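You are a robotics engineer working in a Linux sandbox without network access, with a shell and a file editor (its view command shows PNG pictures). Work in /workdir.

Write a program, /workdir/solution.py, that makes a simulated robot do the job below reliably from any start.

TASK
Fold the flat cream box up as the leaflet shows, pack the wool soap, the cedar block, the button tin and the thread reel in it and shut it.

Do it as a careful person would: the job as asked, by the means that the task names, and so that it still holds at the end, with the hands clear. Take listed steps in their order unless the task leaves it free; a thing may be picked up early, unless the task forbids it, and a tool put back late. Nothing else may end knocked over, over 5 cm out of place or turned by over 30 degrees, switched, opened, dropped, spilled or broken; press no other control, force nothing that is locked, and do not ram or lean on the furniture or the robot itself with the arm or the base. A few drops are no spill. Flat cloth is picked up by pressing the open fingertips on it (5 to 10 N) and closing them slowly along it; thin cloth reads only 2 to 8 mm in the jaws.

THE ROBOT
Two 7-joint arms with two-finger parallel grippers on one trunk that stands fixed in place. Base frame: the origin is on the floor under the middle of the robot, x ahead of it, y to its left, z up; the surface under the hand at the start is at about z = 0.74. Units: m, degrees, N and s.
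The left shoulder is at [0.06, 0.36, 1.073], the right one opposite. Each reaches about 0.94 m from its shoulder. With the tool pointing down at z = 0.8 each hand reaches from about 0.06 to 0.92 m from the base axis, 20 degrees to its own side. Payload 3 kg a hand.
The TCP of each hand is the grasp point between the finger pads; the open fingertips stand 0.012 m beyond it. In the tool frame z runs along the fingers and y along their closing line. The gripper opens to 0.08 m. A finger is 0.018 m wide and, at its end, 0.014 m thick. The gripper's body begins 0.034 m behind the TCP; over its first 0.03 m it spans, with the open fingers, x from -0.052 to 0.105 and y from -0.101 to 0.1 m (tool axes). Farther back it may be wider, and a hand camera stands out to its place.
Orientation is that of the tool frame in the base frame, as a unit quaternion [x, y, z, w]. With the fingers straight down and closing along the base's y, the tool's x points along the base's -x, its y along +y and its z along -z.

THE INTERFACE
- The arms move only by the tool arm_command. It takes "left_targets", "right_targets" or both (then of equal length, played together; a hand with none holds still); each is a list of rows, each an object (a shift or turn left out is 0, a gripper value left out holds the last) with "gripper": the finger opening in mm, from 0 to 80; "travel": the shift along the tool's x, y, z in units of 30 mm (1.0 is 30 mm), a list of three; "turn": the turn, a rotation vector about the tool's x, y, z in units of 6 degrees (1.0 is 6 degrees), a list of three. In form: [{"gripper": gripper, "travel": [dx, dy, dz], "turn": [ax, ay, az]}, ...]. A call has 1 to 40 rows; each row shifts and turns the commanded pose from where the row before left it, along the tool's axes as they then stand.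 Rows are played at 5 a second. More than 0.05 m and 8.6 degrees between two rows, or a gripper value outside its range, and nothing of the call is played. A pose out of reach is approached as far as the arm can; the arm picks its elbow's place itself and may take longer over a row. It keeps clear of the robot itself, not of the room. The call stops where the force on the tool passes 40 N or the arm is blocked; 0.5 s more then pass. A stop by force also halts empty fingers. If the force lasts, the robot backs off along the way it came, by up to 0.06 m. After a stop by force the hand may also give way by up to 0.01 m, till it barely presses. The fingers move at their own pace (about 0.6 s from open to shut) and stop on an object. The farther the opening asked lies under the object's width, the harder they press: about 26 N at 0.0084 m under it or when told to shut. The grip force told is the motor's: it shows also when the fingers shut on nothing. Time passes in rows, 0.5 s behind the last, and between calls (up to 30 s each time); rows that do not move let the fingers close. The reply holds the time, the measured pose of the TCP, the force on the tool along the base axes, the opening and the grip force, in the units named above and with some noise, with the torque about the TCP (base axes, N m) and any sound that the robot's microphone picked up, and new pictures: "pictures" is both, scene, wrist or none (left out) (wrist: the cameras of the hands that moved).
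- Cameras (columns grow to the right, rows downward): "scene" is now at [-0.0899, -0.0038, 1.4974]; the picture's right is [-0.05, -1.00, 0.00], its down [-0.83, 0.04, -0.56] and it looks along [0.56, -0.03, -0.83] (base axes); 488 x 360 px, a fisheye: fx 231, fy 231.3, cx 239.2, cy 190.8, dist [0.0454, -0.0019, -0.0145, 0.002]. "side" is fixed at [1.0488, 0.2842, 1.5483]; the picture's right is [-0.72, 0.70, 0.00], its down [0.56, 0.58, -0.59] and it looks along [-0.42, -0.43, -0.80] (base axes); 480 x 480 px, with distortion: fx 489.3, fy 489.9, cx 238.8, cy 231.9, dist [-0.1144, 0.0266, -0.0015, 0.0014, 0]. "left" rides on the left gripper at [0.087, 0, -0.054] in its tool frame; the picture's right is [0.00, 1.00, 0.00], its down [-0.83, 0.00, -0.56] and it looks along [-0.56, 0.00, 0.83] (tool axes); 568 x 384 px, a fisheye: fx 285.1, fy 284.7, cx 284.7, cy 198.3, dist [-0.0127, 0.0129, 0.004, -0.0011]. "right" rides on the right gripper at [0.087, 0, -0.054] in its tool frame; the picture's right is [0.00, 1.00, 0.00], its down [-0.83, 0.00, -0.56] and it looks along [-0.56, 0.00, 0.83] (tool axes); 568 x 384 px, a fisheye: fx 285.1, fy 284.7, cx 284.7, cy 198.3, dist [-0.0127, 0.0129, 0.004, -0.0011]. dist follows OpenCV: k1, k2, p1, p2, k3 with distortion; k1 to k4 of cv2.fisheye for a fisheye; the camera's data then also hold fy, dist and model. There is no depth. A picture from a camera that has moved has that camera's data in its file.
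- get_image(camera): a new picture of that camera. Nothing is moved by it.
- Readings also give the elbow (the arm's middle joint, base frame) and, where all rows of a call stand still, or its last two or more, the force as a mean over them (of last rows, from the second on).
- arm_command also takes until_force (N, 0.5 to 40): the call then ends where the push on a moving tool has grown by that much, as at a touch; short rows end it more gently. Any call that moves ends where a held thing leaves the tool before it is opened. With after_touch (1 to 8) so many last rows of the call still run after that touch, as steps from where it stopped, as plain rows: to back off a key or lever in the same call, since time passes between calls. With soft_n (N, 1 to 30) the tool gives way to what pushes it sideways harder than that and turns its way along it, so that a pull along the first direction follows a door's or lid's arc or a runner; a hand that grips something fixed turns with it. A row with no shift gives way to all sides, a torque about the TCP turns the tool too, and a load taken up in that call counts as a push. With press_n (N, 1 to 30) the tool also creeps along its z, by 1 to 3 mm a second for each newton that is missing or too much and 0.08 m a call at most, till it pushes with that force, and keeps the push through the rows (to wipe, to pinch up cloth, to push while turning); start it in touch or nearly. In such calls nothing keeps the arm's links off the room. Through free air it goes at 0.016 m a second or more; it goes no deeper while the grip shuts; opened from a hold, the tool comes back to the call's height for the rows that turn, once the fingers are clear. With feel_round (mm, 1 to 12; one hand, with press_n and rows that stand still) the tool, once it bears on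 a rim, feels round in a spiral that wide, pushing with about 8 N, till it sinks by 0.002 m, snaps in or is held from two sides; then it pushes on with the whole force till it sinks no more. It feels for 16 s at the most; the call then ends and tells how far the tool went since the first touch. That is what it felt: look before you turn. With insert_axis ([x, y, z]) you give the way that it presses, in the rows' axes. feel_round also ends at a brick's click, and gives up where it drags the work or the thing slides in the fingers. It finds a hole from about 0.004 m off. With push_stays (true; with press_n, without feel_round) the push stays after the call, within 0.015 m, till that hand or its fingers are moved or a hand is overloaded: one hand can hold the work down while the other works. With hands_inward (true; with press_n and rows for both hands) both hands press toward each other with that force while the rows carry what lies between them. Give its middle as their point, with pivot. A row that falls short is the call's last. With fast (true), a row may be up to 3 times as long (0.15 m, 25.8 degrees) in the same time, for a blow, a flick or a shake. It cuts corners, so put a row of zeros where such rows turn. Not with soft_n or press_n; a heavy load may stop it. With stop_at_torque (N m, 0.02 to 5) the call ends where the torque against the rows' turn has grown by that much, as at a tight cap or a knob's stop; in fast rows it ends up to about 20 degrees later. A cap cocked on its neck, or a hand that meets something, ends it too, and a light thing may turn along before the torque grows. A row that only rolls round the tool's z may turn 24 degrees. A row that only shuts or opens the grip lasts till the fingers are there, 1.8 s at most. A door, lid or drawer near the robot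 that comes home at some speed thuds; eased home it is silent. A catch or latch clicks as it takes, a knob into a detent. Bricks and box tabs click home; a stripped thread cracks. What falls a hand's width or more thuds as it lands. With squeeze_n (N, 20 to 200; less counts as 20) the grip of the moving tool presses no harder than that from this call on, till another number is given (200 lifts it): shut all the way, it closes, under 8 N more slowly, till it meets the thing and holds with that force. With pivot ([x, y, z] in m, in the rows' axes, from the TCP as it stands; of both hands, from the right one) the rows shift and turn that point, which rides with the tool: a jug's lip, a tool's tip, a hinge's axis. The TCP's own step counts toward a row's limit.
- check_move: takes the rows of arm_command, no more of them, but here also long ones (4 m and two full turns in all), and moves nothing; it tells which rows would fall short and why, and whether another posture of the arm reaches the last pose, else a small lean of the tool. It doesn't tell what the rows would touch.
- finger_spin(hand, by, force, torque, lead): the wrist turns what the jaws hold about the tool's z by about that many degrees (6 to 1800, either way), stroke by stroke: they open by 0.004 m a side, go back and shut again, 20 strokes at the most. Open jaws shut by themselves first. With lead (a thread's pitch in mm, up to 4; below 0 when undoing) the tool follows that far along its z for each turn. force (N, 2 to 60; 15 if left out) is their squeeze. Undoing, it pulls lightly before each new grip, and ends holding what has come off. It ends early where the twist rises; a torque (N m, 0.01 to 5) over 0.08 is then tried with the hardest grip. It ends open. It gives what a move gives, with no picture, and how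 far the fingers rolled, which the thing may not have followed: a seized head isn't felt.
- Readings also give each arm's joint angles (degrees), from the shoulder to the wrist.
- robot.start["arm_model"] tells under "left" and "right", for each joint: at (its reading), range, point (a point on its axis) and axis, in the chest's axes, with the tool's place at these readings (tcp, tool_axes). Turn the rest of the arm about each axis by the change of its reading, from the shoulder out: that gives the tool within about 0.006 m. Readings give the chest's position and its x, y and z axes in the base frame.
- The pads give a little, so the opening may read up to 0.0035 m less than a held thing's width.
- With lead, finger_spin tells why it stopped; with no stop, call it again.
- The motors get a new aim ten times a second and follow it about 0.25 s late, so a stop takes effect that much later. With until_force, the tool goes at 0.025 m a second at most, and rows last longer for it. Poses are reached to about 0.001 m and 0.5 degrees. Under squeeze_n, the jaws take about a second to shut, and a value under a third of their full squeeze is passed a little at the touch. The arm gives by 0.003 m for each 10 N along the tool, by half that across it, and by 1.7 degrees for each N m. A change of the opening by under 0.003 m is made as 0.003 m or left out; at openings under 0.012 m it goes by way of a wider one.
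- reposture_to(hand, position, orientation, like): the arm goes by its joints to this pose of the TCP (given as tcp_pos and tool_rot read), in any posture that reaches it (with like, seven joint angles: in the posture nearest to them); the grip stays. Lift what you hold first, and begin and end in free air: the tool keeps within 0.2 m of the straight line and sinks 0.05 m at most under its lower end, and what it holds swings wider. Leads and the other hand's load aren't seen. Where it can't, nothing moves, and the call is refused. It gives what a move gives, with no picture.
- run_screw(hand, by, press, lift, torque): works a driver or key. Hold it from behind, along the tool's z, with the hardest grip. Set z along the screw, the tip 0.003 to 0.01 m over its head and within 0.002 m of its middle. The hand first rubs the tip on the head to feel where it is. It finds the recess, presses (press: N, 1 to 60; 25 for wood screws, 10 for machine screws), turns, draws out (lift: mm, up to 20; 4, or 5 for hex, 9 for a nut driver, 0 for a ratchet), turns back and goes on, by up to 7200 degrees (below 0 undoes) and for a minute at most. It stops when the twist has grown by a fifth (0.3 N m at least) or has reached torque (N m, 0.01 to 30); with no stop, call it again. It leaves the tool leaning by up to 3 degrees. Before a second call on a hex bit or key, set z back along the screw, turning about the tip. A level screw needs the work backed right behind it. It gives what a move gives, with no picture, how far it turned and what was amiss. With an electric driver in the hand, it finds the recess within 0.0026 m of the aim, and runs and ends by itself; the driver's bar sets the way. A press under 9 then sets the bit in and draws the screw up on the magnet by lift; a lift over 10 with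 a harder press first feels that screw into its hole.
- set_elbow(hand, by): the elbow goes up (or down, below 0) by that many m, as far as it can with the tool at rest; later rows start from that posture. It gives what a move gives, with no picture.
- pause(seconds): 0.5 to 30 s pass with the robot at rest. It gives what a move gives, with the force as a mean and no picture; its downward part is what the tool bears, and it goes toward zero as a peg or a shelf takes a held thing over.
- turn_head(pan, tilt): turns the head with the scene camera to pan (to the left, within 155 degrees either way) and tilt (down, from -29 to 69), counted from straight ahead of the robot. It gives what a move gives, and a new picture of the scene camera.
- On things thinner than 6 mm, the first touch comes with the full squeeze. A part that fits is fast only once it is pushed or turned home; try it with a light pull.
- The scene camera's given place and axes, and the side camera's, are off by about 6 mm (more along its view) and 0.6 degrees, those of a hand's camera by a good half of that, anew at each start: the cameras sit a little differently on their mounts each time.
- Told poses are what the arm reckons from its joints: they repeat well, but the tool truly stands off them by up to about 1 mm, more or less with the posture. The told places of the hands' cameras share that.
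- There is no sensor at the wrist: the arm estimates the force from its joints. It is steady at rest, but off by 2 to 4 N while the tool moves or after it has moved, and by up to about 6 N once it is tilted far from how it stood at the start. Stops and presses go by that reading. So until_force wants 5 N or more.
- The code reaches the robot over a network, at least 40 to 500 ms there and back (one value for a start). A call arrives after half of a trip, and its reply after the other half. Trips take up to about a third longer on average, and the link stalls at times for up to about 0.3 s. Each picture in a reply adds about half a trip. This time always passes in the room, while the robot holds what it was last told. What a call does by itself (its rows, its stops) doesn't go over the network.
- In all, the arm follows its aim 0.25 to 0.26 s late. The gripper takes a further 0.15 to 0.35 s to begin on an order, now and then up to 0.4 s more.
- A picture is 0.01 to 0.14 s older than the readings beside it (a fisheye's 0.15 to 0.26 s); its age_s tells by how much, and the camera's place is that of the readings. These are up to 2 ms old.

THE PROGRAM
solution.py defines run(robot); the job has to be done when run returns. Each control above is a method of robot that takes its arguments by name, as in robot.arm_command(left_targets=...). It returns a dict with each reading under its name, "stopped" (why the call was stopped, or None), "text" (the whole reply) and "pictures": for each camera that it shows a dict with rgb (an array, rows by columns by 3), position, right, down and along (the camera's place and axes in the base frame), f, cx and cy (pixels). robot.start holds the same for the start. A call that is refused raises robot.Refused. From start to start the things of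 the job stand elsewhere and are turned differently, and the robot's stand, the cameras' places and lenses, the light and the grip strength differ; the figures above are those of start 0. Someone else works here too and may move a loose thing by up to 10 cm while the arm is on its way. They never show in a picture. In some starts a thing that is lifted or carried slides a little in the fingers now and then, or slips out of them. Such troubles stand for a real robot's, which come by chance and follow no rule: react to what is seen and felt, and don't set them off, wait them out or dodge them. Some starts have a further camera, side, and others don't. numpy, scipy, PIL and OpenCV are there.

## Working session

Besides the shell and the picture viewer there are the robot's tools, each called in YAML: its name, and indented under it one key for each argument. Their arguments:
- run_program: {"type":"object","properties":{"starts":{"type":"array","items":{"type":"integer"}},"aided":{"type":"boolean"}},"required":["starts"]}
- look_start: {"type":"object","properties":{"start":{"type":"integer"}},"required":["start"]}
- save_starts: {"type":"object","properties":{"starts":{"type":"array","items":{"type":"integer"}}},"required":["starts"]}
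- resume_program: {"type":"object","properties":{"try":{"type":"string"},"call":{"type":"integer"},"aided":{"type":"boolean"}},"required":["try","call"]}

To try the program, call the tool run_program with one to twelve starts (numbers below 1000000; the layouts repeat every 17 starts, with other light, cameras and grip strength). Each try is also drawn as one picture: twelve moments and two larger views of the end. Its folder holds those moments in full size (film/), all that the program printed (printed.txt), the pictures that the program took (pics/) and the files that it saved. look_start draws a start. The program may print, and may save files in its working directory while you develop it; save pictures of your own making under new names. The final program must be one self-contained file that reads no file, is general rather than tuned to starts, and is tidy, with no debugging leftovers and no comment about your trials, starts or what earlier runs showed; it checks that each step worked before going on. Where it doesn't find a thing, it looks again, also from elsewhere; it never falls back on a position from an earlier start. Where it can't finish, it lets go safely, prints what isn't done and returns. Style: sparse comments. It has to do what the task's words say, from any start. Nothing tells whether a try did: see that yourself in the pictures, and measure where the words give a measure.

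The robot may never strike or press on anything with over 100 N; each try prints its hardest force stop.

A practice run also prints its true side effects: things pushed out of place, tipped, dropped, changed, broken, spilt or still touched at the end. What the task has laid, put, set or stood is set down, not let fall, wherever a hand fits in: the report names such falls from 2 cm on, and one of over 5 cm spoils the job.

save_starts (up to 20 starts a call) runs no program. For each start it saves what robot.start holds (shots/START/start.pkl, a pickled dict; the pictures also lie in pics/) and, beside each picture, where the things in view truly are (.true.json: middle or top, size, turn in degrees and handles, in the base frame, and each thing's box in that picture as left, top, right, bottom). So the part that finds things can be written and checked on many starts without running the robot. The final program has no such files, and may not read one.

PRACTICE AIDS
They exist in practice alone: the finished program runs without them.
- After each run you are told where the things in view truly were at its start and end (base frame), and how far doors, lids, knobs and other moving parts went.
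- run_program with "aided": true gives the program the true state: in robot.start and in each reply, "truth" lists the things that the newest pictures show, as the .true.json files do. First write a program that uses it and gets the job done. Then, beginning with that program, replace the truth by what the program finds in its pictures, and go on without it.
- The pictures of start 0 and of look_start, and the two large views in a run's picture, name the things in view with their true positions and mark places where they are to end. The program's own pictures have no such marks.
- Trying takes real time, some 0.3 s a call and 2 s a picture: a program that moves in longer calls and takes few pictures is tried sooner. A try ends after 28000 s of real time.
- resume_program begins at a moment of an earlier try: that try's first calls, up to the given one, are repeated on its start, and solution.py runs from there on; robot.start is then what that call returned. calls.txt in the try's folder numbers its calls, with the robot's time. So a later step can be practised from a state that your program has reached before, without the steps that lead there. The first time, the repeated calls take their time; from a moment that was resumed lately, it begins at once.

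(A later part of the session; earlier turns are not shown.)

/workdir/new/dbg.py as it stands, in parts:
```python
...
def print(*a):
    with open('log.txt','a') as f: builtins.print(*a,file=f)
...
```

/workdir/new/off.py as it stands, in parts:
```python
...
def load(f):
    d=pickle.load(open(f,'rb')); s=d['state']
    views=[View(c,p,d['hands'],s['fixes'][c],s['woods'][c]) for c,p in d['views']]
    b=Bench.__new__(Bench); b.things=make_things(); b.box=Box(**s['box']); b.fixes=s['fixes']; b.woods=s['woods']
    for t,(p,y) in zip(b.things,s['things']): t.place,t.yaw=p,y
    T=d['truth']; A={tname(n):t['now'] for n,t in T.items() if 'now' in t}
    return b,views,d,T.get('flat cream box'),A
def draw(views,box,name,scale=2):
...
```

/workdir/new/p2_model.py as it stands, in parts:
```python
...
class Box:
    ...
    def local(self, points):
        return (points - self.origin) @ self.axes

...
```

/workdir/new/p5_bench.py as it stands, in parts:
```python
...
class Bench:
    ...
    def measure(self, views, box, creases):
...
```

run_program:
  starts: [83,68,60,61,62,63,64,65]
  aided: true

```text
start 83: the program ran to its end; ended at 1212 s after 686 calls; force stops 1, the hardest at 40 N; side effects: none; picture: runs/122_start83/film.png
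truly, at the start (base frame, m): flat cream box middle [0.684, 0.075, 0.741], turned 160.0 degrees; wool soap middle [0.853, -0.043, 0.749], turned 25.0 degrees; flat cream box inside top [0.683, 0.074, 0.743], turned 160.0 degrees; cedar block middle [0.878, 0.155, 0.749], turned -126.0 degrees; button tin middle [0.482, 0.121, 0.749], turned -70.0 degrees; thread reel middle [0.478, -0.025, 0.75], turned 47.0 degrees; flat cream box right front ear middle [0.619, 0.192, 0.741], turned to -0.0 degrees (shut 90.0, open 0.0); flat cream box inner wall middle [0.729, 0.199, 0.741], turned to 0.0 degrees (shut 90.0, open 0.0); flat cream box wall top middle [0.721, 0.178, 0.741], turned to -0.0 degrees (shut 90.0, open 0.0); flat cream box front wall middle [0.713, 0.157, 0.741], turned to -0.0 degrees (shut 90.0, open 0.0); flat cream box right side middle [0.589, 0.11, 0.741], turned to 0.0 degrees (shut 90.0, open 0.0); box leaflet middle [0.641, -0.35, 0.873], turned 168.0 degrees; flat cream box lid flap middle [0.601, -0.154, 0.741], turned to 0.0 degrees (shut 90.0, open 0.0); flat cream box right lid wing middle [0.54, -0.053, 0.741], turned to 0.0 degrees (shut 90.0, open 0.0); flat cream box lid middle [0.627, -0.082, 0.741], turned to -0.0 degrees (shut 90.0, open 0.0); flat cream box right back ear middle [0.56, 0.029, 0.741], turned to 0.0 degrees (shut 90.0, open 0.0)
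truly, at the end (base frame, m): flat cream box middle [0.594, 0.17, 0.741], turned 177.0 degrees; wool soap middle [0.558, 0.179, 0.752], turned -3.0 degrees; flat cream box inside top [0.594, 0.168, 0.743], turned 177.0 degrees; cedar block middle [0.629, 0.178, 0.752], turned 177.0 degrees; button tin middle [0.623, 0.132, 0.752], turned -159.0 degrees; thread reel middle [0.559, 0.136, 0.753], turned 132.0 degrees; box leaflet middle [0.641, -0.35, 0.873], turned 168.0 degrees; flat cream box wall top middle [0.597, 0.233, 0.781], turned to 80.5 degrees (shut 90.0, open 0.0); flat cream box lid flap middle [0.597, 0.225, 0.767], turned to 86.5 degrees (shut 90.0, open 0.0); flat cream box front wall middle [0.597, 0.236, 0.761], turned to 89.3 degrees (shut 90.0, open 0.0); flat cream box inner wall middle [0.597, 0.229, 0.762], turned to 98.3 degrees (shut 90.0, open 0.0); flat cream box right front ear middle [0.54, 0.236, 0.761], turned to 89.5 degrees (shut 90.0, open 0.0); flat cream box left front ear middle [0.655, 0.23, 0.761], turned to 89.5 degrees (shut 90.0, open 0.0); flat cream box lid middle [0.593, 0.163, 0.781], turned to 92.6 degrees (shut 90.0, open 0.0); flat cream box right lid wing middle [0.517, 0.169, 0.767], turned to 92.7 degrees (shut 90.0, open 0.0); flat cream box left lid wing middle [0.669, 0.161, 0.767], turned to 96.6 degrees (shut 90.0, open 0.0)
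truly, parts that move: flat cream box right front ear turns from 90 (shut) to 0 (open) degrees: -0 at the start, -47.2 to 158.8 on the way, 89.5 at the end; flat cream box inner wall turns from 90 (shut) to 0 (open) degrees: 0 at the start, 0 to 108.8 on the way, 98.3 at the end; flat cream box wall top turns from 90 (shut) to 0 (open) degrees: -0 at the start, -0.3 to 98.6 on the way, 80.5 at the end; flat cream box front wall turns from 90 (shut) to 0 (open) degrees: -0 at the start, -0 to 90.8 on the way, 89.3 at the end; flat cream box right side turns from 90 (shut) to 0 (open) degrees: 0 at the start, 0 to 151.1 on the way, 89.7 at the end; flat cream box lid flap turns from 90 (shut) to 0 (open) degrees: 0 at the start, 0 to 109.6 on the way, 86.5 at the end; flat cream box right lid wing turns from 90 (shut) to 0 (open) degrees: 0 at the start, 0 to 156.4 on the way, 92.7 at the end; flat cream box lid turns from 90 (shut) to 0 (open) degrees: -0 at the start, -0 to 92.6 on the way, 92.6 at the end

start 68: the program ran to its end; ended at 1021 s after 597 calls; force stops 0; side effects: none; picture: runs/122_start68/film.png
truly, at the start (base frame, m): flat cream box middle [0.593, -0.021, 0.741], turned -175.0 degrees; wool soap middle [0.826, 0.024, 0.749], turned -48.0 degrees; flat cream box inside top [0.593, -0.023, 0.743], turned -175.0 degrees; cedar block middle [0.783, -0.215, 0.749], turned -140.0 degrees; button tin middle [0.395, -0.03, 0.749], turned 49.0 degrees; thread reel middle [0.446, -0.148, 0.75], turned 32.0 degrees; box leaflet middle [0.661, -0.431, 0.873], turned -180.0 degrees; flat cream box lid flap middle [0.615, -0.264, 0.741], turned to 0.0 degrees (shut 90.0, open 0.0); flat cream box inner wall middle [0.581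, 0.11, 0.741], turned to 0.0 degrees (shut 90.0, open 0.0); flat cream box right lid wing middle [0.518, -0.198, 0.741], turned to 0.0 degrees (shut 90.0, open 0.0); flat cream box wall top middle [0.583, 0.088, 0.741], turned to -0.0 degrees (shut 90.0, open 0.0); flat cream box lid middle [0.608, -0.187, 0.741], turned to -0.0 degrees (shut 90.0, open 0.0); flat cream box front wall middle [0.585, 0.065, 0.741], turned to -0.0 degrees (shut 90.0, open 0.0); flat cream box right front ear middle [0.485, 0.057, 0.741], turned to -0.0 degrees (shut 90.0, open 0.0); flat cream box right back ear middle [0.501, -0.115, 0.741], turned to 0.0 degrees (shut 90.0, open 0.0); flat cream box left front ear middle [0.686, 0.075, 0.741], turned to -0.0 degrees (shut 90.0, open 0.0)
truly, at the end (base frame, m): flat cream box middle [0.578, 0.066, 0.741], turned 180.0 degrees; wool soap middle [0.542, 0.074, 0.752], turned -1.0 degrees; flat cream box inside top [0.578, 0.064, 0.743], turned 180.0 degrees; cedar block middle [0.616, 0.076, 0.752], turned 180.0 degrees; button tin middle [0.609, 0.031, 0.752], turned 49.0 degrees; thread reel middle [0.545, 0.03, 0.753], turned -59.0 degrees; box leaflet middle [0.661, -0.431, 0.873], turned -180.0 degrees; flat cream box wall top middle [0.579, 0.129, 0.781], turned to 81.9 degrees (shut 90.0, open 0.0); flat cream box front wall middle [0.579, 0.133, 0.761], turned to 89.3 degrees (shut 90.0, open 0.0); flat cream box lid flap middle [0.579, 0.121, 0.767], turned to 86.4 degrees (shut 90.0, open 0.0); flat cream box inner wall middle [0.579, 0.126, 0.762], turned to 96.9 degrees (shut 90.0, open 0.0); flat cream box left front ear middle [0.636, 0.129, 0.761], turned to 89.5 degrees (shut 90.0, open 0.0); flat cream box right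 front ear middle [0.522, 0.13, 0.761], turned to 89.5 degrees (shut 90.0, open 0.0); flat cream box lid middle [0.578, 0.059, 0.781], turned to 92.7 degrees (shut 90.0, open 0.0); flat cream box left lid wing middle [0.654, 0.061, 0.767], turned to 95.2 degrees (shut 90.0, open 0.0); flat cream box left side middle [0.66, 0.065, 0.761], turned to 88.8 degrees (shut 90.0, open 0.0)
truly, parts that move: flat cream box lid flap turns from 90 (shut) to 0 (open) degrees: 0 at the start, 0 to 108.2 on the way, 86.4 at the end; flat cream box inner wall turns from 90 (shut) to 0 (open) degrees: 0 at the start, 0 to 108.4 on the way, 96.9 at the end; flat cream box right lid wing turns from 90 (shut) to 0 (open) degrees: 0 at the start, 0 to 157.7 on the way, 93.3 at the end; flat cream box wall top turns from 90 (shut) to 0 (open) degrees: -0 at the start, -0.1 to 98.7 on the way, 81.9 at the end; flat cream box lid turns from 90 (shut) to 0 (open) degrees: -0 at the start, -0.1 to 92.7 on the way, 92.7 at the end; flat cream box front wall turns from 90 (shut) to 0 (open) degrees: -0 at the start, -0 to 90.8 on the way, 89.3 at the end; flat cream box right front ear turns from 90 (shut) to 0 (open) degrees: -0 at the start, -52 to 157.3 on the way, 89.5 at the end; flat cream box right back ear turns from 90 (shut) to 0 (open) degrees: 0 at the start, -52 to 154.8 on the way, 89.3 at the end

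start 60: the program ran to its end; ended at 942 s after 539 calls; force stops 0; side effects: none; picture: runs/122_start60/film.png
truly, at the start (base frame, m): flat cream box middle [0.631, -0.127, 0.741], turned 159.0 degrees; wool soap middle [0.77, -0.28, 0.749], turned 99.0 degrees; flat cream box inside top [0.631, -0.128, 0.743], turned 159.0 degrees; cedar block middle [0.855, -0.138, 0.749], turned 16.0 degrees; button tin middle [0.407, -0.063, 0.749], turned 78.0 degrees; thread reel middle [0.393, -0.203, 0.75], turned 90.0 degrees; box leaflet middle [0.619, -0.488, 0.873], turned -172.0 degrees; flat cream box lid flap middle [0.545, -0.355, 0.741], turned to 0.0 degrees (shut 90.0, open 0.0); flat cream box lid middle [0.572, -0.283, 0.741], turned to -0.0 degrees (shut 90.0, open 0.0); flat cream box right front ear middle [0.568, -0.009, 0.741], turned to -0.0 degrees (shut 90.0, open 0.0); flat cream box left lid wing middle [0.657, -0.318, 0.741], turned to 0.0 degrees (shut 90.0, open 0.0); flat cream box right lid wing middle [0.486, -0.253, 0.741], turned to 0.0 degrees (shut 90.0, open 0.0); flat cream box right side middle [0.537, -0.091, 0.741], turned to 0.0 degrees (shut 90.0, open 0.0); flat cream box back wall middle [0.601, -0.207, 0.741], turned to -0.0 degrees (shut 90.0, open 0.0); flat cream box left back ear middle [0.695, -0.242, 0.741], turned to 0.0 degrees (shut 90.0, open 0.0); flat cream box inner wall middle [0.678, -0.004, 0.741], turned to 0.0 degrees (shut 90.0, open 0.0)
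truly, at the end (base frame, m): flat cream box middle [0.579, 0.011, 0.741], turned 180.0 degrees; wool soap middle [0.542, 0.018, 0.752], turned 180.0 degrees; flat cream box inside top [0.579, 0.009, 0.743], turned 180.0 degrees; cedar block middle [0.615, 0.021, 0.752], turned 0.0 degrees; button tin middle [0.609, -0.023, 0.752], turned 166.0 degrees; thread reel middle [0.547, -0.025, 0.753], turned 120.0 degrees; box leaflet middle [0.619, -0.488, 0.873], turned -172.0 degrees; flat cream box wall top middle [0.579, 0.074, 0.781], turned to 80.4 degrees (shut 90.0, open 0.0); flat cream box front wall middle [0.579, 0.078, 0.761], turned to 89.3 degrees (shut 90.0, open 0.0); flat cream box left front ear middle [0.637, 0.074, 0.761], turned to 89.5 degrees (shut 90.0, open 0.0); flat cream box inner wall middle [0.579, 0.07, 0.762], turned to 98.4 degrees (shut 90.0, open 0.0); flat cream box lid flap middle [0.579, 0.066, 0.765], turned to 85.9 degrees (shut 90.0, open 0.0); flat cream box right front ear middle [0.522, 0.074, 0.761], turned to 89.5 degrees (shut 90.0, open 0.0); flat cream box back wall middle [0.578, -0.057, 0.761], turned to 86.8 degrees (shut 90.0, open 0.0)
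truly, parts that move: flat cream box lid flap turns from 90 (shut) to 0 (open) degrees: 0 at the start, 0 to 106.9 on the way, 85.9 at the end; flat cream box lid turns from 90 (shut) to 0 (open) degrees: -0 at the start, -0 to 93.3 on the way, 93.3 at the end; flat cream box right front ear turns from 90 (shut) to 0 (open) degrees: -0 at the start, -53.7 to 159.6 on the way, 89.5 at the end; flat cream box left lid wing turns from 90 (shut) to 0 (open) degrees: 0 at the start, 0 to 166.2 on the way, 98.5 at the end; flat cream box right lid wing turns from 90 (shut) to 0 (open) degrees: 0 at the start, 0 to 159.9 on the way, 94.9 at the end; flat cream box right side turns from 90 (shut) to 0 (open) degrees: 0 at the start, 0 to 152.9 on the way, 90.7 at the end; flat cream box back wall turns from 90 (shut) to 0 (open) degrees: -0 at the start, -0.1 to 90.6 on the way, 86.8 at the end; flat cream box left back ear turns from 90 (shut) to 0 (open) degrees: 0 at the start, -28.1 to 153.3 on the way, 89.3 at the end

start 61: the program ran to its end; ended at 1207 s after 638 calls; force stops 0; side effects: none; picture: runs/122_start61/film.png
truly, at the start (base frame, m): flat cream box middle [0.627, -0.09, 0.741], turned 164.0 degrees; wool soap middle [0.857, -0.115, 0.749], turned 164.0 degrees; flat cream box inside top [0.626, -0.092, 0.743], turned 164.0 degrees; cedar block middle [0.802, 0.028, 0.749], turned 41.0 degrees; button tin middle [0.401, -0.046, 0.749], turned 71.0 degrees; thread reel middle [0.447, -0.124, 0.75], turned -50.0 degrees; flat cream box lid flap middle [0.56, -0.325, 0.741], turned to 0.0 degrees (shut 90.0, open 0.0); flat cream box lid middle [0.581, -0.251, 0.741], turned to -0.0 degrees (shut 90.0, open 0.0); flat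 cream box inner wall middle [0.663, 0.037, 0.741], turned to 0.0 degrees (shut 90.0, open 0.0); flat cream box right lid wing middle [0.492, -0.228, 0.741], turned to 0.0 degrees (shut 90.0, open 0.0); flat cream box right front ear middle [0.554, 0.022, 0.741], turned to -0.0 degrees (shut 90.0, open 0.0); box leaflet middle [0.654, -0.546, 0.873], turned -171.0 degrees; flat cream box wall top middle [0.657, 0.015, 0.741], turned to -0.0 degrees (shut 90.0, open 0.0); flat cream box left lid wing middle [0.668, -0.278, 0.741], turned to 0.0 degrees (shut 90.0, open 0.0); flat cream box front wall middle [0.65, -0.007, 0.741], turned to -0.0 degrees (shut 90.0, open 0.0); flat cream box back wall middle [0.603, -0.173, 0.741], turned to -0.0 degrees (shut 90.0, open 0.0)
truly, at the end (base frame, m): flat cream box middle [0.584, 0.015, 0.741], turned 179.0 degrees; wool soap middle [0.547, 0.024, 0.752], turned 180.0 degrees; flat cream box inside top [0.584, 0.014, 0.743], turned 179.0 degrees; cedar block middle [0.621, 0.026, 0.752], turned 0.0 degrees; button tin middle [0.614, -0.018, 0.752], turned 140.0 degrees; thread reel middle [0.551, -0.02, 0.753], turned -50.0 degrees; box leaflet middle [0.654, -0.546, 0.873], turned -171.0 degrees; flat cream box wall top middle [0.585, 0.079, 0.781], turned to 80.9 degrees (shut 90.0, open 0.0); flat cream box front wall middle [0.585, 0.082, 0.761], turned to 89.3 degrees (shut 90.0, open 0.0); flat cream box inner wall middle [0.585, 0.075, 0.762], turned to 97.9 degrees (shut 90.0, open 0.0); flat cream box left front ear middle [0.642, 0.078, 0.761], turned to 89.5 degrees (shut 90.0, open 0.0); flat cream box lid flap middle [0.584, 0.071, 0.765], turned to 85.7 degrees (shut 90.0, open 0.0); flat cream box right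 front ear middle [0.528, 0.079, 0.76], turned to 89.5 degrees (shut 90.0, open 0.0)
truly, parts that move: flat cream box lid flap turns from 90 (shut) to 0 (open) degrees: 0 at the start, 0 to 101.8 on the way, 85.7 at the end; flat cream box lid turns from 90 (shut) to 0 (open) degrees: -0 at the start, -0.1 to 93.5 on the way, 93.5 at the end; flat cream box inner wall turns from 90 (shut) to 0 (open) degrees: 0 at the start, 0 to 105.7 on the way, 97.9 at the end; flat cream box right lid wing turns from 90 (shut) to 0 (open) degrees: 0 at the start, 0 to 158.8 on the way, 94 at the end; flat cream box right front ear turns from 90 (shut) to 0 (open) degrees: -0 at the start, -57.8 to 162.4 on the way, 89.5 at the end; flat cream box wall top turns from 90 (shut) to 0 (open) degrees: -0 at the start, -0.1 to 98.8 on the way, 80.9 at the end; flat cream box left lid wing turns from 90 (shut) to 0 (open) degrees: 0 at the start, 0 to 162.1 on the way, 95.7 at the end; flat cream box front wall turns from 90 (shut) to 0 (open) degrees: -0 at the start, -0 to 90.9 on the way, 89.3 at the end

start 62: the program ran to its end; ended at 857 s after 511 calls; force stops 0; side effects: none; picture: runs/122_start62/film.png
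truly, at the start (base frame, m): flat cream box middle [0.568, -0.014, 0.741], turned -156.0 degrees; wool soap middle [0.827, -0.049, 0.749], turned -120.0 degrees; flat cream box inside top [0.569, -0.016, 0.743], turned -156.0 degrees; cedar block middle [0.77, 0.067, 0.749], turned -134.0 degrees; button tin middle [0.406, -0.09, 0.749], turned -109.0 degrees; thread reel middle [0.355, -0.213, 0.75], turned -114.0 degrees; box leaflet middle [0.56, -0.425, 0.873], turned 179.0 degrees; flat cream box lid flap middle [0.666, -0.238, 0.741], turned to 0.0 degrees (shut 90.0, open 0.0); flat cream box right lid wing middle [0.552, -0.207, 0.741], turned to 0.0 degrees (shut 90.0, open 0.0); flat cream box inner wall middle [0.515, 0.106, 0.741], turned to 0.0 degrees (shut 90.0, open 0.0); flat cream box lid middle [0.635, -0.168, 0.741], turned to -0.0 degrees (shut 90.0, open 0.0); flat cream box wall top middle [0.524, 0.086, 0.741], turned to -0.0 degrees (shut 90.0, open 0.0); flat cream box left front ear middle [0.626, 0.106, 0.741], turned to -0.0 degrees (shut 90.0, open 0.0); flat cream box front wall middle [0.534, 0.065, 0.741], turned to -0.0 degrees (shut 90.0, open 0.0); flat cream box right back ear middle [0.51, -0.133, 0.741], turned to 0.0 degrees (shut 90.0, open 0.0); flat cream box left lid wing middle [0.72, -0.133, 0.741], turned to 0.0 degrees (shut 90.0, open 0.0)
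truly, at the end (base frame, m): flat cream box middle [0.574, 0.066, 0.741], turned -178.0 degrees; wool soap middle [0.538, 0.075, 0.752], turned -178.0 degrees; flat cream box inside top [0.574, 0.064, 0.743], turned -178.0 degrees; cedar block middle [0.61, 0.078, 0.752], turned -177.0 degrees; button tin middle [0.606, 0.033, 0.752], turned -107.0 degrees; thread reel middle [0.544, 0.028, 0.753], turned -113.0 degrees; box leaflet middle [0.56, -0.425, 0.873], turned 179.0 degrees; flat cream box wall top middle [0.572, 0.13, 0.781], turned to 81.9 degrees (shut 90.0, open 0.0); flat cream box front wall middle [0.571, 0.133, 0.761], turned to 89.3 degrees (shut 90.0, open 0.0); flat cream box left front ear middle [0.629, 0.132, 0.761], turned to 89.5 degrees (shut 90.0, open 0.0); flat cream box inner wall middle [0.572, 0.126, 0.762], turned to 97.0 degrees (shut 90.0, open 0.0); flat cream box lid flap middle [0.572, 0.121, 0.761], turned to 84.2 degrees (shut 90.0, open 0.0); flat cream box right front ear middle [0.515, 0.127, 0.76], turned to 89.5 degrees (shut 90.0, open 0.0); flat cream box lid middle [0.575, 0.059, 0.778], turned to 95.1 degrees (shut 90.0, open 0.0); flat cream box left side middle [0.656, 0.07, 0.761], turned to 89.4 degrees (shut 90.0, open 0.0); flat cream box left lid wing middle [0.65, 0.064, 0.764], turned to 97.1 degrees (shut 90.0, open 0.0)
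truly, parts that move: flat cream box lid flap turns from 90 (shut) to 0 (open) degrees: 0 at the start, 0 to 102.3 on the way, 84.2 at the end; flat cream box right lid wing turns from 90 (shut) to 0 (open) degrees: 0 at the start, 0 to 158.4 on the way, 93.5 at the end; flat cream box inner wall turns from 90 (shut) to 0 (open) degrees: 0 at the start, -0.3 to 101.9 on the way, 97 at the end; flat cream box lid turns from 90 (shut) to 0 (open) degrees: -0 at the start, -0 to 95.1 on the way, 95.1 at the end; flat cream box wall top turns from 90 (shut) to 0 (open) degrees: -0 at the start, -0.7 to 98.9 on the way, 81.9 at the end; flat cream box left front ear turns from 90 (shut) to 0 (open) degrees: -0 at the start, -27.9 to 158.2 on the way, 89.5 at the end; flat cream box front wall turns from 90 (shut) to 0 (open) degrees: -0 at the start, -0 to 90.7 on the way, 89.3 at the end; flat cream box right back ear turns from 90 (shut) to 0 (open) degrees: 0 at the start, -56.5 to 154.3 on the way, 89.3 at the end

start 63: the program ran to its end; ended at 875 s after 533 calls; force stops 0; side effects: none; picture: runs/122_start63/film.png
truly, at the start (base frame, m): flat cream box middle [0.56, -0.05, 0.741], turned -178.0 degrees; wool soap middle [0.867, -0.113, 0.749], turned -159.0 degrees; flat cream box inside top [0.56, -0.051, 0.743], turned -178.0 degrees; cedar block middle [0.793, -0.148, 0.749], turned 89.0 degrees; button tin middle [0.405, -0.161, 0.749], turned -135.0 degrees; thread reel middle [0.41, -0.265, 0.75], turned 53.0 degrees; flat cream box lid flap middle [0.57, -0.293, 0.741], turned to 0.0 degrees (shut 90.0, open 0.0); flat cream box lid middle [0.567, -0.217, 0.741], turned to -0.0 degrees (shut 90.0, open 0.0); flat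 cream box right lid wing middle [0.476, -0.223, 0.741], turned to 0.0 degrees (shut 90.0, open 0.0); flat cream box inner wall middle [0.554, 0.082, 0.741], turned to 0.0 degrees (shut 90.0, open 0.0); box leaflet middle [0.627, -0.543, 0.873], turned 177.0 degrees; flat cream box wall top middle [0.555, 0.06, 0.741], turned to -0.0 degrees (shut 90.0, open 0.0); flat cream box left lid wing middle [0.658, -0.215, 0.741], turned to 0.0 degrees (shut 90.0, open 0.0); flat cream box front wall middle [0.556, 0.037, 0.741], turned to -0.0 degrees (shut 90.0, open 0.0); flat cream box back wall middle [0.564, -0.136, 0.741], turned to -0.0 degrees (shut 90.0, open 0.0); flat cream box right front ear middle [0.455, 0.034, 0.741], turned to -0.0 degrees (shut 90.0, open 0.0)
truly, at the end (base frame, m): flat cream box middle [0.578, 0.015, 0.741], turned 180.0 degrees; wool soap middle [0.541, 0.024, 0.752], turned 180.0 degrees; flat cream box inside top [0.578, 0.014, 0.743], turned 180.0 degrees; cedar block middle [0.614, 0.027, 0.752], turned 1.0 degrees; button tin middle [0.609, -0.018, 0.752], turned -78.0 degrees; thread reel middle [0.546, -0.019, 0.753], turned -38.0 degrees; box leaflet middle [0.627, -0.543, 0.873], turned 177.0 degrees; flat cream box wall top middle [0.578, 0.079, 0.781], turned to 79.8 degrees (shut 90.0, open 0.0); flat cream box front wall middle [0.578, 0.082, 0.761], turned to 89.3 degrees (shut 90.0, open 0.0); flat cream box left front ear middle [0.636, 0.079, 0.761], turned to 89.5 degrees (shut 90.0, open 0.0); flat cream box inner wall middle [0.578, 0.075, 0.763], turned to 99.0 degrees (shut 90.0, open 0.0); flat cream box lid flap middle [0.578, 0.071, 0.766], turned to 86.0 degrees (shut 90.0, open 0.0); flat cream box right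 front ear middle [0.521, 0.079, 0.761], turned to 89.5 degrees (shut 90.0, open 0.0)
truly, parts that move: flat cream box lid flap turns from 90 (shut) to 0 (open) degrees: 0 at the start, 0 to 104.7 on the way, 86 at the end; flat cream box lid turns from 90 (shut) to 0 (open) degrees: -0 at the start, -0 to 93.1 on the way, 93.1 at the end; flat cream box right lid wing turns from 90 (shut) to 0 (open) degrees: 0 at the start, 0 to 161 on the way, 95.2 at the end; flat cream box inner wall turns from 90 (shut) to 0 (open) degrees: 0 at the start, 0 to 109.9 on the way, 99 at the end; flat cream box wall top turns from 90 (shut) to 0 (open) degrees: -0 at the start, -0 to 98.5 on the way, 79.8 at the end; flat cream box left lid wing turns from 90 (shut) to 0 (open) degrees: 0 at the start, 0 to 160.9 on the way, 95.1 at the end; flat cream box front wall turns from 90 (shut) to 0 (open) degrees: -0 at the start, -0 to 90.8 on the way, 89.3 at the end; flat cream box back wall turns from 90 (shut) to 0 (open) degrees: -0 at the start, -0.1 to 90.6 on the way, 86.7 at the end

start 64: the program ran to its end; ended at 1086 s after 582 calls; force stops 0; side effects: none; picture: runs/122_start64/film.png
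truly, at the start (base frame, m): flat cream box middle [0.659, 0.004, 0.741], turned -172.0 degrees; wool soap middle [0.873, -0.105, 0.749], turned 100.0 degrees; flat cream box inside top [0.66, 0.002, 0.743], turned -172.0 degrees; cedar block middle [0.862, 0.055, 0.749], turned -151.0 degrees; button tin middle [0.529, 0.156, 0.749], turned -141.0 degrees; thread reel middle [0.451, 0.157, 0.75], turned -153.0 degrees; flat cream box right front ear middle [0.548, 0.077, 0.741], turned to -0.0 degrees (shut 90.0, open 0.0); box leaflet middle [0.63, -0.469, 0.873], turned -176.0 degrees; flat cream box inner wall middle [0.642, 0.134, 0.741], turned to 0.0 degrees (shut 90.0, open 0.0); flat cream box wall top middle [0.645, 0.112, 0.741], turned to -0.0 degrees (shut 90.0, open 0.0); flat cream box front wall middle [0.648, 0.089, 0.741], turned to -0.0 degrees (shut 90.0, open 0.0); flat cream box lid flap middle [0.692, -0.238, 0.741], turned to 0.0 degrees (shut 90.0, open 0.0); flat cream box right side middle [0.559, -0.01, 0.741], turned to 0.0 degrees (shut 90.0, open 0.0); flat cream box right lid wing middle [0.591, -0.177, 0.741], turned to 0.0 degrees (shut 90.0, open 0.0); flat cream box lid middle [0.682, -0.162, 0.741], turned to -0.0 degrees (shut 90.0, open 0.0); flat cream box left lid wing middle [0.773, -0.152, 0.741], turned to 0.0 degrees (shut 90.0, open 0.0)
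truly, at the end (base frame, m): flat cream box middle [0.621, 0.051, 0.741], turned -179.0 degrees; wool soap middle [0.587, 0.057, 0.752], turned -179.0 degrees; flat cream box inside top [0.621, 0.049, 0.743], turned -179.0 degrees; cedar block middle [0.656, 0.062, 0.752], turned -178.0 degrees; button tin middle [0.652, 0.018, 0.752], turned -110.0 degrees; thread reel middle [0.589, 0.014, 0.753], turned 177.0 degrees; box leaflet middle [0.63, -0.469, 0.873], turned -176.0 degrees; flat cream box wall top middle [0.62, 0.114, 0.781], turned to 80.0 degrees (shut 90.0, open 0.0); flat cream box front wall middle [0.62, 0.117, 0.761], turned to 89.3 degrees (shut 90.0, open 0.0); flat cream box lid flap middle [0.62, 0.106, 0.767], turned to 86.4 degrees (shut 90.0, open 0.0); flat cream box inner wall middle [0.62, 0.11, 0.762], turned to 98.8 degrees (shut 90.0, open 0.0); flat cream box right front ear middle [0.562, 0.113, 0.761], turned to 89.5 degrees (shut 90.0, open 0.0); flat cream box left front ear middle [0.678, 0.115, 0.761], turned to 89.5 degrees (shut 90.0, open 0.0); flat cream box lid middle [0.621, 0.043, 0.781], turned to 92.7 degrees (shut 90.0, open 0.0)
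truly, parts that move: flat cream box right front ear turns from 90 (shut) to 0 (open) degrees: -0 at the start, -32.7 to 158.1 on the way, 89.5 at the end; flat cream box inner wall turns from 90 (shut) to 0 (open) degrees: 0 at the start, 0 to 108.3 on the way, 98.8 at the end; flat cream box wall top turns from 90 (shut) to 0 (open) degrees: -0 at the start, -0 to 98.6 on the way, 80 at the end; flat cream box front wall turns from 90 (shut) to 0 (open) degrees: -0 at the start, -0 to 90.8 on the way, 89.3 at the end; flat cream box lid flap turns from 90 (shut) to 0 (open) degrees: 0 at the start, 0 to 101.8 on the way, 86.4 at the end; flat cream box right side turns from 90 (shut) to 0 (open) degrees: 0 at the start, 0 to 147.5 on the way, 88.8 at the end; flat cream box right lid wing turns from 90 (shut) to 0 (open) degrees: 0 at the start, 0 to 158.5 on the way, 93.8 at the end; flat cream box lid turns from 90 (shut) to 0 (open) degrees: -0 at the start, -0 to 92.7 on the way, 92.7 at the end

start 65: the program ran to its end; ended at 909 s after 504 calls; force stops 0; side effects: none; picture: runs/122_start65/film.png
truly, at the start (base frame, m): flat cream box middle [0.585, -0.102, 0.741], turned 166.0 degrees; wool soap middle [0.8, -0.014, 0.749], turned -3.0 degrees; flat cream box inside top [0.584, -0.104, 0.743], turned 166.0 degrees; cedar block middle [0.749, -0.266, 0.749], turned -28.0 degrees; button tin middle [0.431, -0.004, 0.749], turned 24.0 degrees; thread reel middle [0.396, -0.222, 0.75], turned -8.0 degrees; box leaflet middle [0.59, -0.488, 0.873], turned 173.0 degrees; flat cream box lid flap middle [0.527, -0.339, 0.741], turned to 0.0 degrees (shut 90.0, open 0.0); flat cream box lid middle [0.545, -0.265, 0.741],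 turned to -0.0 degrees (shut 90.0, open 0.0); flat cream box left lid wing middle [0.634, -0.289, 0.741], turned to 0.0 degrees (shut 90.0, open 0.0); flat cream box right lid wing middle [0.456, -0.246, 0.741], turned to 0.0 degrees (shut 90.0, open 0.0); flat cream box back wall middle [0.565, -0.186, 0.741], turned to -0.0 degrees (shut 90.0, open 0.0); flat cream box left back ear middle [0.663, -0.209, 0.741], turned to 0.0 degrees (shut 90.0, open 0.0); flat cream box right back ear middle [0.467, -0.162, 0.741], turned to 0.0 degrees (shut 90.0, open 0.0); flat cream box inner wall middle [0.616, 0.026, 0.741], turned to 0.0 degrees (shut 90.0, open 0.0); flat cream box wall top middle [0.611, 0.004, 0.741], turned to -0.0 degrees (shut 90.0, open 0.0)
truly, at the end (base frame, m): flat cream box middle [0.58, 0.013, 0.741], turned 179.0 degrees; wool soap middle [0.544, 0.021, 0.752], turned 0.0 degrees; flat cream box inside top [0.58, 0.011, 0.743], turned 179.0 degrees; cedar block middle [0.617, 0.022, 0.752], turned -1.0 degrees; button tin middle [0.61, -0.022, 0.752], turned 83.0 degrees; thread reel middle [0.546, -0.023, 0.753], turned -69.0 degrees; box leaflet middle [0.59, -0.488, 0.873], turned 173.0 degrees; flat cream box wall top middle [0.582, 0.077, 0.781], turned to 81.0 degrees (shut 90.0, open 0.0); flat cream box front wall middle [0.582, 0.08, 0.761], turned to 89.3 degrees (shut 90.0, open 0.0); flat cream box lid flap middle [0.582, 0.068, 0.767], turned to 86.6 degrees (shut 90.0, open 0.0); flat cream box inner wall middle [0.582, 0.073, 0.762], turned to 97.8 degrees (shut 90.0, open 0.0); flat cream box left front ear middle [0.639, 0.075, 0.761], turned to 89.5 degrees (shut 90.0, open 0.0); flat cream box right front ear middle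 [0.524, 0.078, 0.761], turned to 89.5 degrees (shut 90.0, open 0.0)
truly, parts that move: flat cream box lid flap turns from 90 (shut) to 0 (open) degrees: 0 at the start, 0 to 99.9 on the way, 86.6 at the end; flat cream box lid turns from 90 (shut) to 0 (open) degrees: -0 at the start, -0 to 92.4 on the way, 92.4 at the end; flat cream box left lid wing turns from 90 (shut) to 0 (open) degrees: 0 at the start, 0 to 164.8 on the way, 97.6 at the end; flat cream box right lid wing turns from 90 (shut) to 0 (open) degrees: 0 at the start, 0 to 157.4 on the way, 93.2 at the end; flat cream box back wall turns from 90 (shut) to 0 (open) degrees: -0 at the start, -0.1 to 90.6 on the way, 86.6 at the end; flat cream box left back ear turns from 90 (shut) to 0 (open) degrees: 0 at the start, -27.9 to 154 on the way, 89.2 at the end; flat cream box right back ear turns from 90 (shut) to 0 (open) degrees: 0 at the start, -46.7 to 154.6 on the way, 89.2 at the end; flat cream box inner wall turns from 90 (shut) to 0 (open) degrees: 0 at the start, -0.1 to 108.3 on the way, 97.8 at the end
```

```bash
cd /workdir/new && ./sm 8
```

```text
=== 122_start60
  survey 49 near 332 left 100 foot -391 | 
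  arrange 108  | 63 tin r270/0/11 406,-65 off -1,-1 e -1,-1,0,0; 81?
  fold_sides 160  | 135 Rside=89; 160 Lside=87
  fold_ears 208  | 182 Rbe=89 Lbe=89; 208 Rside=90 Rfe=92 Lside=87 Lfe=90
  fold_front 274  | 233 front=13; H255; NOTE 259 click, click; 274 front=89
  fold_wings 328  | 303 Rwing=95; 328 Lwing=100
  fold_flap 354  | 354 flap=52
  fetch 358  | 
  raise_back_wall 385  | 
  pack 501  | 399 soap r180/0/49 768,-278 off 1,-0 e 1,0,1,0; 422 block r0/-19/51 853,-136 off 0,0 e -1,-0,-2,0; button tin: nothing in the fingers; INSPECT 452 button tin [132.  28.] 1 None e[-0. -0.] z9 tilt 0; 452 tin l90/0/49 379,-65 off -163,7 e -0,-0,0,0; 472 tin l0/0/49 445,-16 off 0,-1 e 0,-2,0,0; 494 reel l60/0/49 394,-203 off 1,-1 e 0,-1,0,0
  shut 536  | 536 back=88 lid=92
   ALL DONE
=== 122_start61
  survey 43 near 332 left 104 foot -448 | 
  arrange 107  | 57 tin r270/0/10 401,-43 off -1,-1 e -1,-1,0,0; 72 reel r270/0/10 445,-121 off -1,-1 e -1,-0,0,0; 89?
  fold_sides 223  | folding the right side: something is in the way; 127 Rside=2; folding the right side: something is in the way; 143 Rside=2; folding the right side: something is in the way; 159 Rside=2; folding the right side: something is in the way; 175 Rside=2; 199 Rside=90; 223 Lside=87
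  fold_ears 270  | 245 Rbe=91 Lbe=91; 270 Rside=92 Rfe=94 Lside=87 Lfe=90
  fold_front 335  | 294 front=11; NOTE 319 click, click; 335 front=89
  fold_wings 410  | 361 Rwing=5; 385 Rwing=95; 410 Lwing=97
  fold_flap 436  | 436 flap=51
  fetch 460  | 452 soap r180/-29/13 853,-109 off 1,1 e 0,1,0,0
  raise_back_wall 488  | 
  pack 601  | 504 soap r180/0/49 749,-51 off 0,0 e 1,-0,1,0; 529 block r0/-19/51 799,31 off 0,-1 e -1,-1,1,0; INSPECT 554 button tin [180.   8.] 1 None e[ 0. -1.] z9 tilt 0; 554 tin l90/0/49 379,-45 off -211,28 e 0,-1,0,0; 573 tin l30/0/49 403,9 off 0,-1 e -0,-1,0,0; 594 reel l90/0/49 383,-121 off 1,-2 e 0,-2,0,0
  shut 635  | 635 back=91(87) lid=89(94); 635 back=90 lid=90(94)
   ALL DONE
=== 122_start62
  survey 39 near 284 left 152 foot -326 | 
  arrange 80  | 53 tin r270/0/9 406,-88 off 1,0 e 1,0,0,0
  fold_sides 132  | 108 Rside=91; 132 Lside=87
  fold_ears 181  | 156 Rside=84 Rbe=89 Lbe=89; 181 Rside=92 Rfe=88 Lside=88 Lfe=90
  fold_front 254  | 205 front=9; H227; H228; NOTE 229 click, click; 254 front=88
  fold_wings 308  | 284 Rwing=95; 308 Lwing=99
  fold_flap 334  | 334 flap=70(50)
  fetch 360  | 350 soap r0/19/12 824,-48 off 0,1 e 0,0,2,0
  raise_back_wall 387  | 
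  pack 471  | 401 soap r180/-10/50 744,-27 off 0,2 e -0,1,0,0; 422 block l0/0/49 768,67 off -6,-1 e -6,1,-1,0; 443 tin l90/0/49 381,-88 off 0,0 e 0,2,0,0; 464 reel l90/0/49 357,-210 off 1,-1 e 2,1,0,0
  shut 508  | 508 back=93(87) lid=88(95); 508 back=89 lid=94; 508 back=95(87) lid=86(95) ag0.47 ERR[-0.4, -8.3]; 508 back=93(87) lid=88(95); 508 back=59(87) lid=52(95) ag0.33 ERR[0.3, -10.2]; 508 back=94(87) lid=87(95) ag0.41 ERR[-0.9, 9.4]
   ALL DONE
=== 122_start63
  survey 39 near 336 left 104 foot -440 | 
  arrange 79  | 53 tin r270/0/11 408,-159 off 1,-1 e 1,0,0,0
  fold_sides 131  | 107 Rside=89; 131 Lside=87
  fold_ears 179  | 153 Rside=84 Rbe=89 Lbe=89; 179 Rside=90 Rfe=89 Lside=87 Lfe=91
  fold_front 248  | 204 front=14; H226; H228; H229; NOTE 233 click, click; 248 front=89
  fold_wings 302  | 278 Rwing=95; 302 Lwing=96
  fold_flap 328  | 328 flap=51
  fetch 377  | INSPECT 349 wool soap [-293.   59.] 24 None e[-0.  1.] z9 tilt 0; 349 soap r180/-29/13 864,-111 off 130,-103 e -0,1,3,0; 367 soap r180/-38/31 870,-43 off -2,1 e 0,1,0,0
  raise_back_wall 405  | 405 back=36 flap=44 ag0.44 ERR[0.1, 5.6]; 405 back=42(36) flap=41(45) ag0.45 ERR[0.1, -9.6]; 405 back=48(36) flap=39(45) ag0.30 ERR[-0.0, 8.7]
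  pack 494  | 419 soap l0/0/49 738,61 off 2,1 e 2,1,0,0; 443 block r180/-10/51 793,-146 off 0,1 e 1,0,1,0; 451 back=39 flap=52(45) ag0.43 ERR[0.1, -7.2]; 451 back=43(36) flap=52(45) ag0.41 ERR[0.1, -10.0]; 465 tin l30/0/49 381,-161 off 1,-2 e -0,-3,0,0; 487 reel l180/0/49 411,-262 off 1,-1 e 0,-2,0,0
  shut 530  | 530 back=93(87) lid=87(93); 530 back=88 lid=92
   ALL DONE
=== 122_start64
  survey 39 near 380 left 196 foot -371 | 
  arrange 95  | 52 tin l120/0/11 525,154 off 0,1 e 0,0,0,0; 68 reel l90/0/11 447,155 off 0,1 e 0,0,0,0
  fold_sides 146  | 122 Rside=87; 146 Lside=87
  fold_ears 194  | 169 Rbe=91 Lbe=90; 194 Rside=88 Rfe=91 Lside=87 Lfe=90
  fold_front 263  | 218 front=12; H241; NOTE 247 click, click; 263 front=89
  fold_wings 316  | 292 Rwing=94; 316 Lwing=99
  fold_flap 342  | 342 flap=50
  fetch 405  | 358 soap r270/-29/13 868,-104 off 0,0 e 1,0,0,0; 377 soap r90/19/12 792,-20 off 0,0 e 2,1,2,0; 395 block l345/-38/31 856,54 off -4,0 e 0,0,1,0
  raise_back_wall 432  | 
  pack 544  | 447 block l0/-10/51 788,68 off -4,-1 e -3,-0,0,0; 469 soap r195/-19/12 812,-36 off -2,-1 e 0,0,0,0; 495 soap l180/0/49 782,67 off 3,0 e 1,1,-1,0; 516 tin l60/0/49 804,153 off 0,-2 e 0,-2,0,0; 537 reel l120/0/49 424,153 off 0,-0 e 1,-1,0,0
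  shut 579  | 579 back=94(87) lid=86(93); 579 back=87 lid=93
   ALL DONE
=== 122_start65
  survey 40 near 332 left 104 foot -386 | 
  arrange 80  | 54 tin r270/0/10 428,-2 off -1,0 e -1,0,0,0
  fold_sides 132  | 108 Rside=89; 132 Lside=87
  fold_ears 180  | 154 Rbe=90 Lbe=90; 180 Rside=90 Rfe=92 Lside=87 Lfe=90
  fold_front 246  | 205 front=13; H229; NOTE 231 click, click; 246 front=89
  fold_wings 300  | 275 Rwing=94; 300 Lwing=99
  fold_flap 326  | 326 flap=52
  fetch 330  | 
  raise_back_wall 357  | 
  pack 465  | 372 soap r0/-19/52 794,-13 off 0,0 e -0,0,1,0; 393 block r180/0/49 744,-263 off 0,-1 e -1,0,1,0; 410 flap=50(45); INSPECT 417 button tin [182.  81.] 1 None e[1. 1.] z9 tilt 0; 417 tin l90/0/49 379,-4 off -214,-43 e 1,1,0,0; 436 tin l30/0/49 396,-62 off 0,-2 e -0,-2,0,0; 458 reel l150/0/49 394,-218 off -1,-2 e 1,-2,0,0
  shut 501  | 501 back=92(87) lid=86(92); 501 back=89 lid=94 ag0.45 ERR[0.5, 9.8]; 501 back=93(87) lid=87(92) ERR[0.3, -3.9]; 501 back=93(87) lid=87(92) ERR[0.3, -3.9]; 501 back=60(87) lid=3(92) ag0.31 ERR[-0.2, -14.2]; 501 back=92(87) lid=85(92)
   ALL DONE
=== 122_start68
  survey 39 near 332 left 152 foot -332 | 
  arrange 95  | 53 tin r270/0/11 397,-30 off 0,0 e 0,0,0,0; 68 reel r270/0/11 445,-150 off -1,-1 e -2,0,0,0
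  fold_sides 188  | 118 Rside=3; 139 Rside=8; 164 Rside=89; 188 Lside=87
  fold_ears 237  | 212 Rbe=89 Lbe=90; 237 Rside=90 Rfe=90 Lside=87 Lfe=91
  fold_front 305  | 261 front=13; H284; NOTE 289 click, click; 305 front=89
  fold_wings 379  | 330 Rwing=5; 330 Rwing=5; 330 Rwing=5; 330 Rwing=5; 330 Rwing=5; 330 Rwing=5; 355 Rwing=93; 379 Lwing=97
  fold_flap 406  | 406 flap=51
  fetch 446  | 420 soap l180/19/30 823,22 off 3,-1 e 1,-1,-1,0; 437 block r180/10/11 780,-216 off 0,0 e 0,-1,-2,0
  raise_back_wall 473  | 
  pack 559  | 487 soap l0/0/49 747,107 off 1,0 e 1,-0,-1,0; 508 block l0/0/49 744,8 off 0,-1 e -2,-0,2,0; 529 tin l90/0/49 380,-32 off 1,-3 e 0,-2,0,0; 551 reel l180/0/49 443,-189 off 0,-2 e 1,-1,0,0
  shut 594  | 594 back=91(87) lid=89(93) ERR[0.5, -3.0]; 594 back=88 lid=93
   ALL DONE
=== 122_start83
  survey 39 near 376 left 252 foot -235 | 
  arrange 116  | 53 tin l90/0/29 479,125 off 0,1 e 0,0,0,0; 70 reel r270/0/11 474,-22 off -1,-1 e -1,0,0,0; 89?; 98?
  fold_sides 186  | STOP 133 stopped in row 9 (left hand):  40 N ; 141 Rside=21; 162 Rside=88; 186 Lside=87
  fold_ears 235  | 209 Rbe=90 Lbe=90; 235 Rside=89 Rfe=92 Lside=87 Lfe=90
  fold_front 295  | 259 front=14; H283; NOTE 285 click, click; 295 front=89
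  fold_wings 368  | 320 Rwing=4; 344 Rwing=93; 368 Lwing=97
  fold_flap 395  | 395 flap=52
  fetch 497  | 411 soap r0/-29/12 848,-39 off -1,-1 e -2,-1,0,0; 428 block l90/19/12 871,160 off 1,-1 e 0,1,3,0; INSPECT 460 thread reel [-180.  244.] 3 None e[0. 1.] z10 tilt 0; INSPECT 490 thread reel [-253.   22.] 3 None e[-0.  1.] z10 tilt 0; 490 reel l330/-29/12 759,-85 off 1,1 e -0,1,0,0
  raise_back_wall 527  | 
  pack 647  | 541 soap l0/0/49 755,127 off 1,-1 e 1,-0,-1,0; 562 block l0/-10/50 813,207 off 1,0 e 2,1,-1,0; 584 tin l180/0/49 440,-83 off 0,-4 e 0,-1,0,0; INSPECT 611 thread reel [-252.   23.] 3 None e[-1.  2.] z10 tilt 0; INSPECT 640 thread reel [35. 35.] 3 None e[-2. -0.] z13 tilt 0; 640 reel l0/-19/51 845,133 off -3,-0 e -2,-0,0,005:32:05

  shut 683  | 683 back=94(87) lid=86(93); 683 back=88 lid=92
   ALL DONE
```

```bash
cd /workdir/new && awk '$1>=108 && $1<=122 || $1>=130 && $1<=137|| $1>=176 && $1<=186' ../runs/122_start61/trace.txt | cut -c1-220; ls ../runs/122_start61/pics | sed -n '30,60p' | tr '\n' ' '
```

```text
108 167 fly<look L[-0.4 -99.7 173.5] lag[-0.4 0.3 0.5] F[-1 1 -1] g80 R[-0.7 100.3 172.7] lag[-0.7 0.2 -0.4] F[0 2 0] g80 o0.2 l333 e-305
109 168 reposture_to right [0.2378, -0.3269, 1.345] [-3.9, 20.4, 33.5, 118.5, -15.9, 45.5, -49.9]
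112 171 come_down<pin R[-9.2 87.2 135.2] lag[0.4 -0.9 0.6] F[1 -1 2] g80 o0.2 l333 e-348
113 172 come_down<pin R[-14.2 62.7 88.1] lag[-0.2 0.2 -0.2] F[0 0 1] g80 o0.0 l333 e-354
114 174 come_down<pin R[-14.2 42.5 60.6] lag[-0.2 0 -0.2] F[-2 0 -1] g80 o0.1 l333 e-339
115 176 come_down<pin R[-14.4 42.2 13.4] lag[-0.4 -0.3 -0.4] F[1 0 2] g80 o0.1 l333 e-331
116 179 pin<action R[-13.3 42.2 5.9] lag[-2.8 0 11.4] F[2 3 24] g80 o0.5 l333 e-330
117 181 come_down<feel_edge L[136.5 -44.8 112.6] lag[0.4 -0.5 0 ] F[-1 1 -0] g0 r F[1 3 24] o0.3 l331 e-330
118 182 come_down<feel_edge L[136.9 -4.3 56.9] lag[0.7 0 -0.7] F[1 0 0] g0 r F[2 3 24] o0.2 l306 e-330
119 TOUCH stopped in row 10 (left hand): the force on the tool changed by as much as was asked; the commanded pose now lies on the row's line, as far 
119 185 come_down<feel_edge L[136.1 -4.3 18.8] lag[0 0 0] F[-1 0 -0] g0 o0.0 l294 e-330
120 186 ease_off<attempt L[136.1 -4.4 18.8] lag[0 -0.1 0 ] F[-1 0 -0] g16 R[-13.2 42.3 6.2] lag[0 0 0] F[0 1 2] g80 o0.2 l294 e-330
121 188 ease_off<attempt L[135.5 -4.6 22.4] lag[-0.6 -0.2 -0.4] F[0 1 -0] g16 R[-13.2 42.3 9.5] lag[0 0 -0.7] F[1 0 -1] g80 o0.2 l295 e-330
122 190 fly<look L[135.9 -3.7 138 ] lag[-0.2 0.7 -0.3] F[0 0 -0] g16 R[-13.3 42.8 138.1] lag[-0.1 0.5 -0.6] F[1 0 -0] g80 o0.2 l320 e-350
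130 200 come_down<pin R[-13.8 42.4 61.3] lag[0.3 -0.1 0.5] F[0 2 1] g80 o0.3 l335 e-337
131 203 come_down<pin R[-14.3 43 14.2] lag[-0.2 0.5 0.4] F[0 -2 2] g80 o0.3 l335 e-330
132 205 pin<action R[-13.3 42.5 6 ] lag[-2.9 0.3 11.5] F[-1 4 26] g79 o0.5 l335 e-329
133 207 come_down<feel_edge L[136.8 -43.6 112.6] lag[0.6 0.6 0 ] F[-1 1 -0] g0 r F[-1 4 26] o0.4 l330 e-329
134 209 come_down<feel_edge L[136.8 -3.8 57.2] lag[0.5 0.4 -0.4] F[1 1 -0] g0 r F[0 4 27] o0.4 l306 e-329
135 TOUCH stopped in row 10 (left hand): the force on the tool changed by as much as was asked; the commanded pose now lies on the row's line, as far 
135 212 come_down<feel_edge L[135.5 -3.8 18.9] lag[0 0 0] F[-1 0 1] g0 o0.0 l294 e-328
136 213 ease_off<attempt L[136.2 -4 18.5] lag[0.7 -0.2 -0.4] F[-1 1 -1] g16 R[-13.7 42.3 6.3] lag[-0.1 0 0 ] F[0 1 5] g80 o0.0 l294 e-329
137 214 ease_off<attempt L[136.3 -4.7 21.7] lag[0.1 -0.7 -0.8] F[-1 1 -0] g16 R[-13.7 42.6 9.2] lag[0 0.3 -1.1] F[0 0 1] g80 o0.0 l295 e-329
176 281 come_down<pin R[-9.7 87.5 134.7] lag[-0.3 -0.5 0.1] F[0 0 0] g80 o0.1 l335 e-342
177 282 come_down<pin R[-14.3 63.1 87.9] lag[-0.3 0.6 -0.4] F[1 3 1] g80 o0.1 l335 e-348
178 284 come_down<pin R[-13.9 43 60.8] lag[0.1 0.5 -0.1] F[0 0 0] g80 o0.2 l335 e-334
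179 286 come_down<pin R[-14.3 41.7 14 ] lag[-0.4 -0.8 0.1] F[-1 0 0] g80 o0.2 l335 e-326
180 289 pin<action R[-13.8 42.2 6 ] lag[-3.3 -0.1 11.6] F[0 1 26] g80 o0.5 l335 e-323
181 290 come_down<feel_edge L[136.7 -44.6 113.5] lag[0.5 -0.4 0.9] F[-1 1 -0] g0 r F[0 1 25] o0.3 l330 e-323
182 293 come_down<feel_edge L[136.6 -3.7 58.8] lag[0.3 0.5 1.2] F[0 0 -0] g0 r F[0 1 26] o0.5 l307 e-323
183 296 come_down<feel_edge L[136.2 -4.5 9.5] lag[0 -0.3 -1.1] F[-1 0 0] g0 r F[0 1 26] o0.5 l292 e-323
184 298 feel_edge<lift L[136.3 -4.7 2.8] lag[-0.2 -0.5 1.3] F[0 -1 6] g0 r F[0 1 26] o0.4 l289 e-323
185 299 feel_edge<lift L[132.9 -4.6 2.9] lag[2.5 -0.1 0.9] F[8 -2 8] g0 r F[-1 1 25] o0.7 l290 e-323
186 300 feel_edge<lift L[132.7 -4.6 2.9] lag[4.3 0.1 0.3] F[11 0 6] g0 r F[-1 1 25] o0.5 l290 e-323
044_left.png 045_right.json 045_right.png 051_left.json 051_left.png 052_right.json 052_right.png 057_right.json 057_right.png 070_right.json 070_right.png 077_right.json 077_right.png 089_right.json 089_right.png 096_left.json 096_left.png 097_right.json 097_right.png 109_left.json 109_left.png 110_right.json 110_right.png 120_left.json 120_left.png 121_right.json 121_right.png 130_left.json 130_left.png 131_right.json 131_right.png 
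```

```bash
cd /workdir/new && python3 - <<'E'
from off import *
from PIL import Image
ims=[]
for r,n in ((61,127),(62,334)):
    b,views,d,t,A=load(f'/workdir/runs/122_start{r}/look_{n}.pkl')
    print([(t.name,b.box.local(t.place)) for t in b.things])
    draw(views,b.measure(views,b.box,d['creases']),'/tmp/b.png',2); ims.append(np.array(Image.open('/tmp/b.png'))[:560])
Image.fromarray(np.vstack(ims)).save('/tmp/a.png')
E
```

```text
[('wool soap', array([-279.1,  121.6,   -0. ])), ('cedar block', array([-222.5,  -17.4,   -0. ])), ('button tin', array([196.1,  66.5,   0.1])), ('thread reel', array([190.8, 142.5,   0.1]))]
[('wool soap', array([-244.8,  125.9,    0. ])), ('cedar block', array([-194.8,    8.2,    0. ])), ('button tin', array([199.9, 142.7,  -0.9])), ('thread reel', array([229.8, 263.9,   0. ]))]
```

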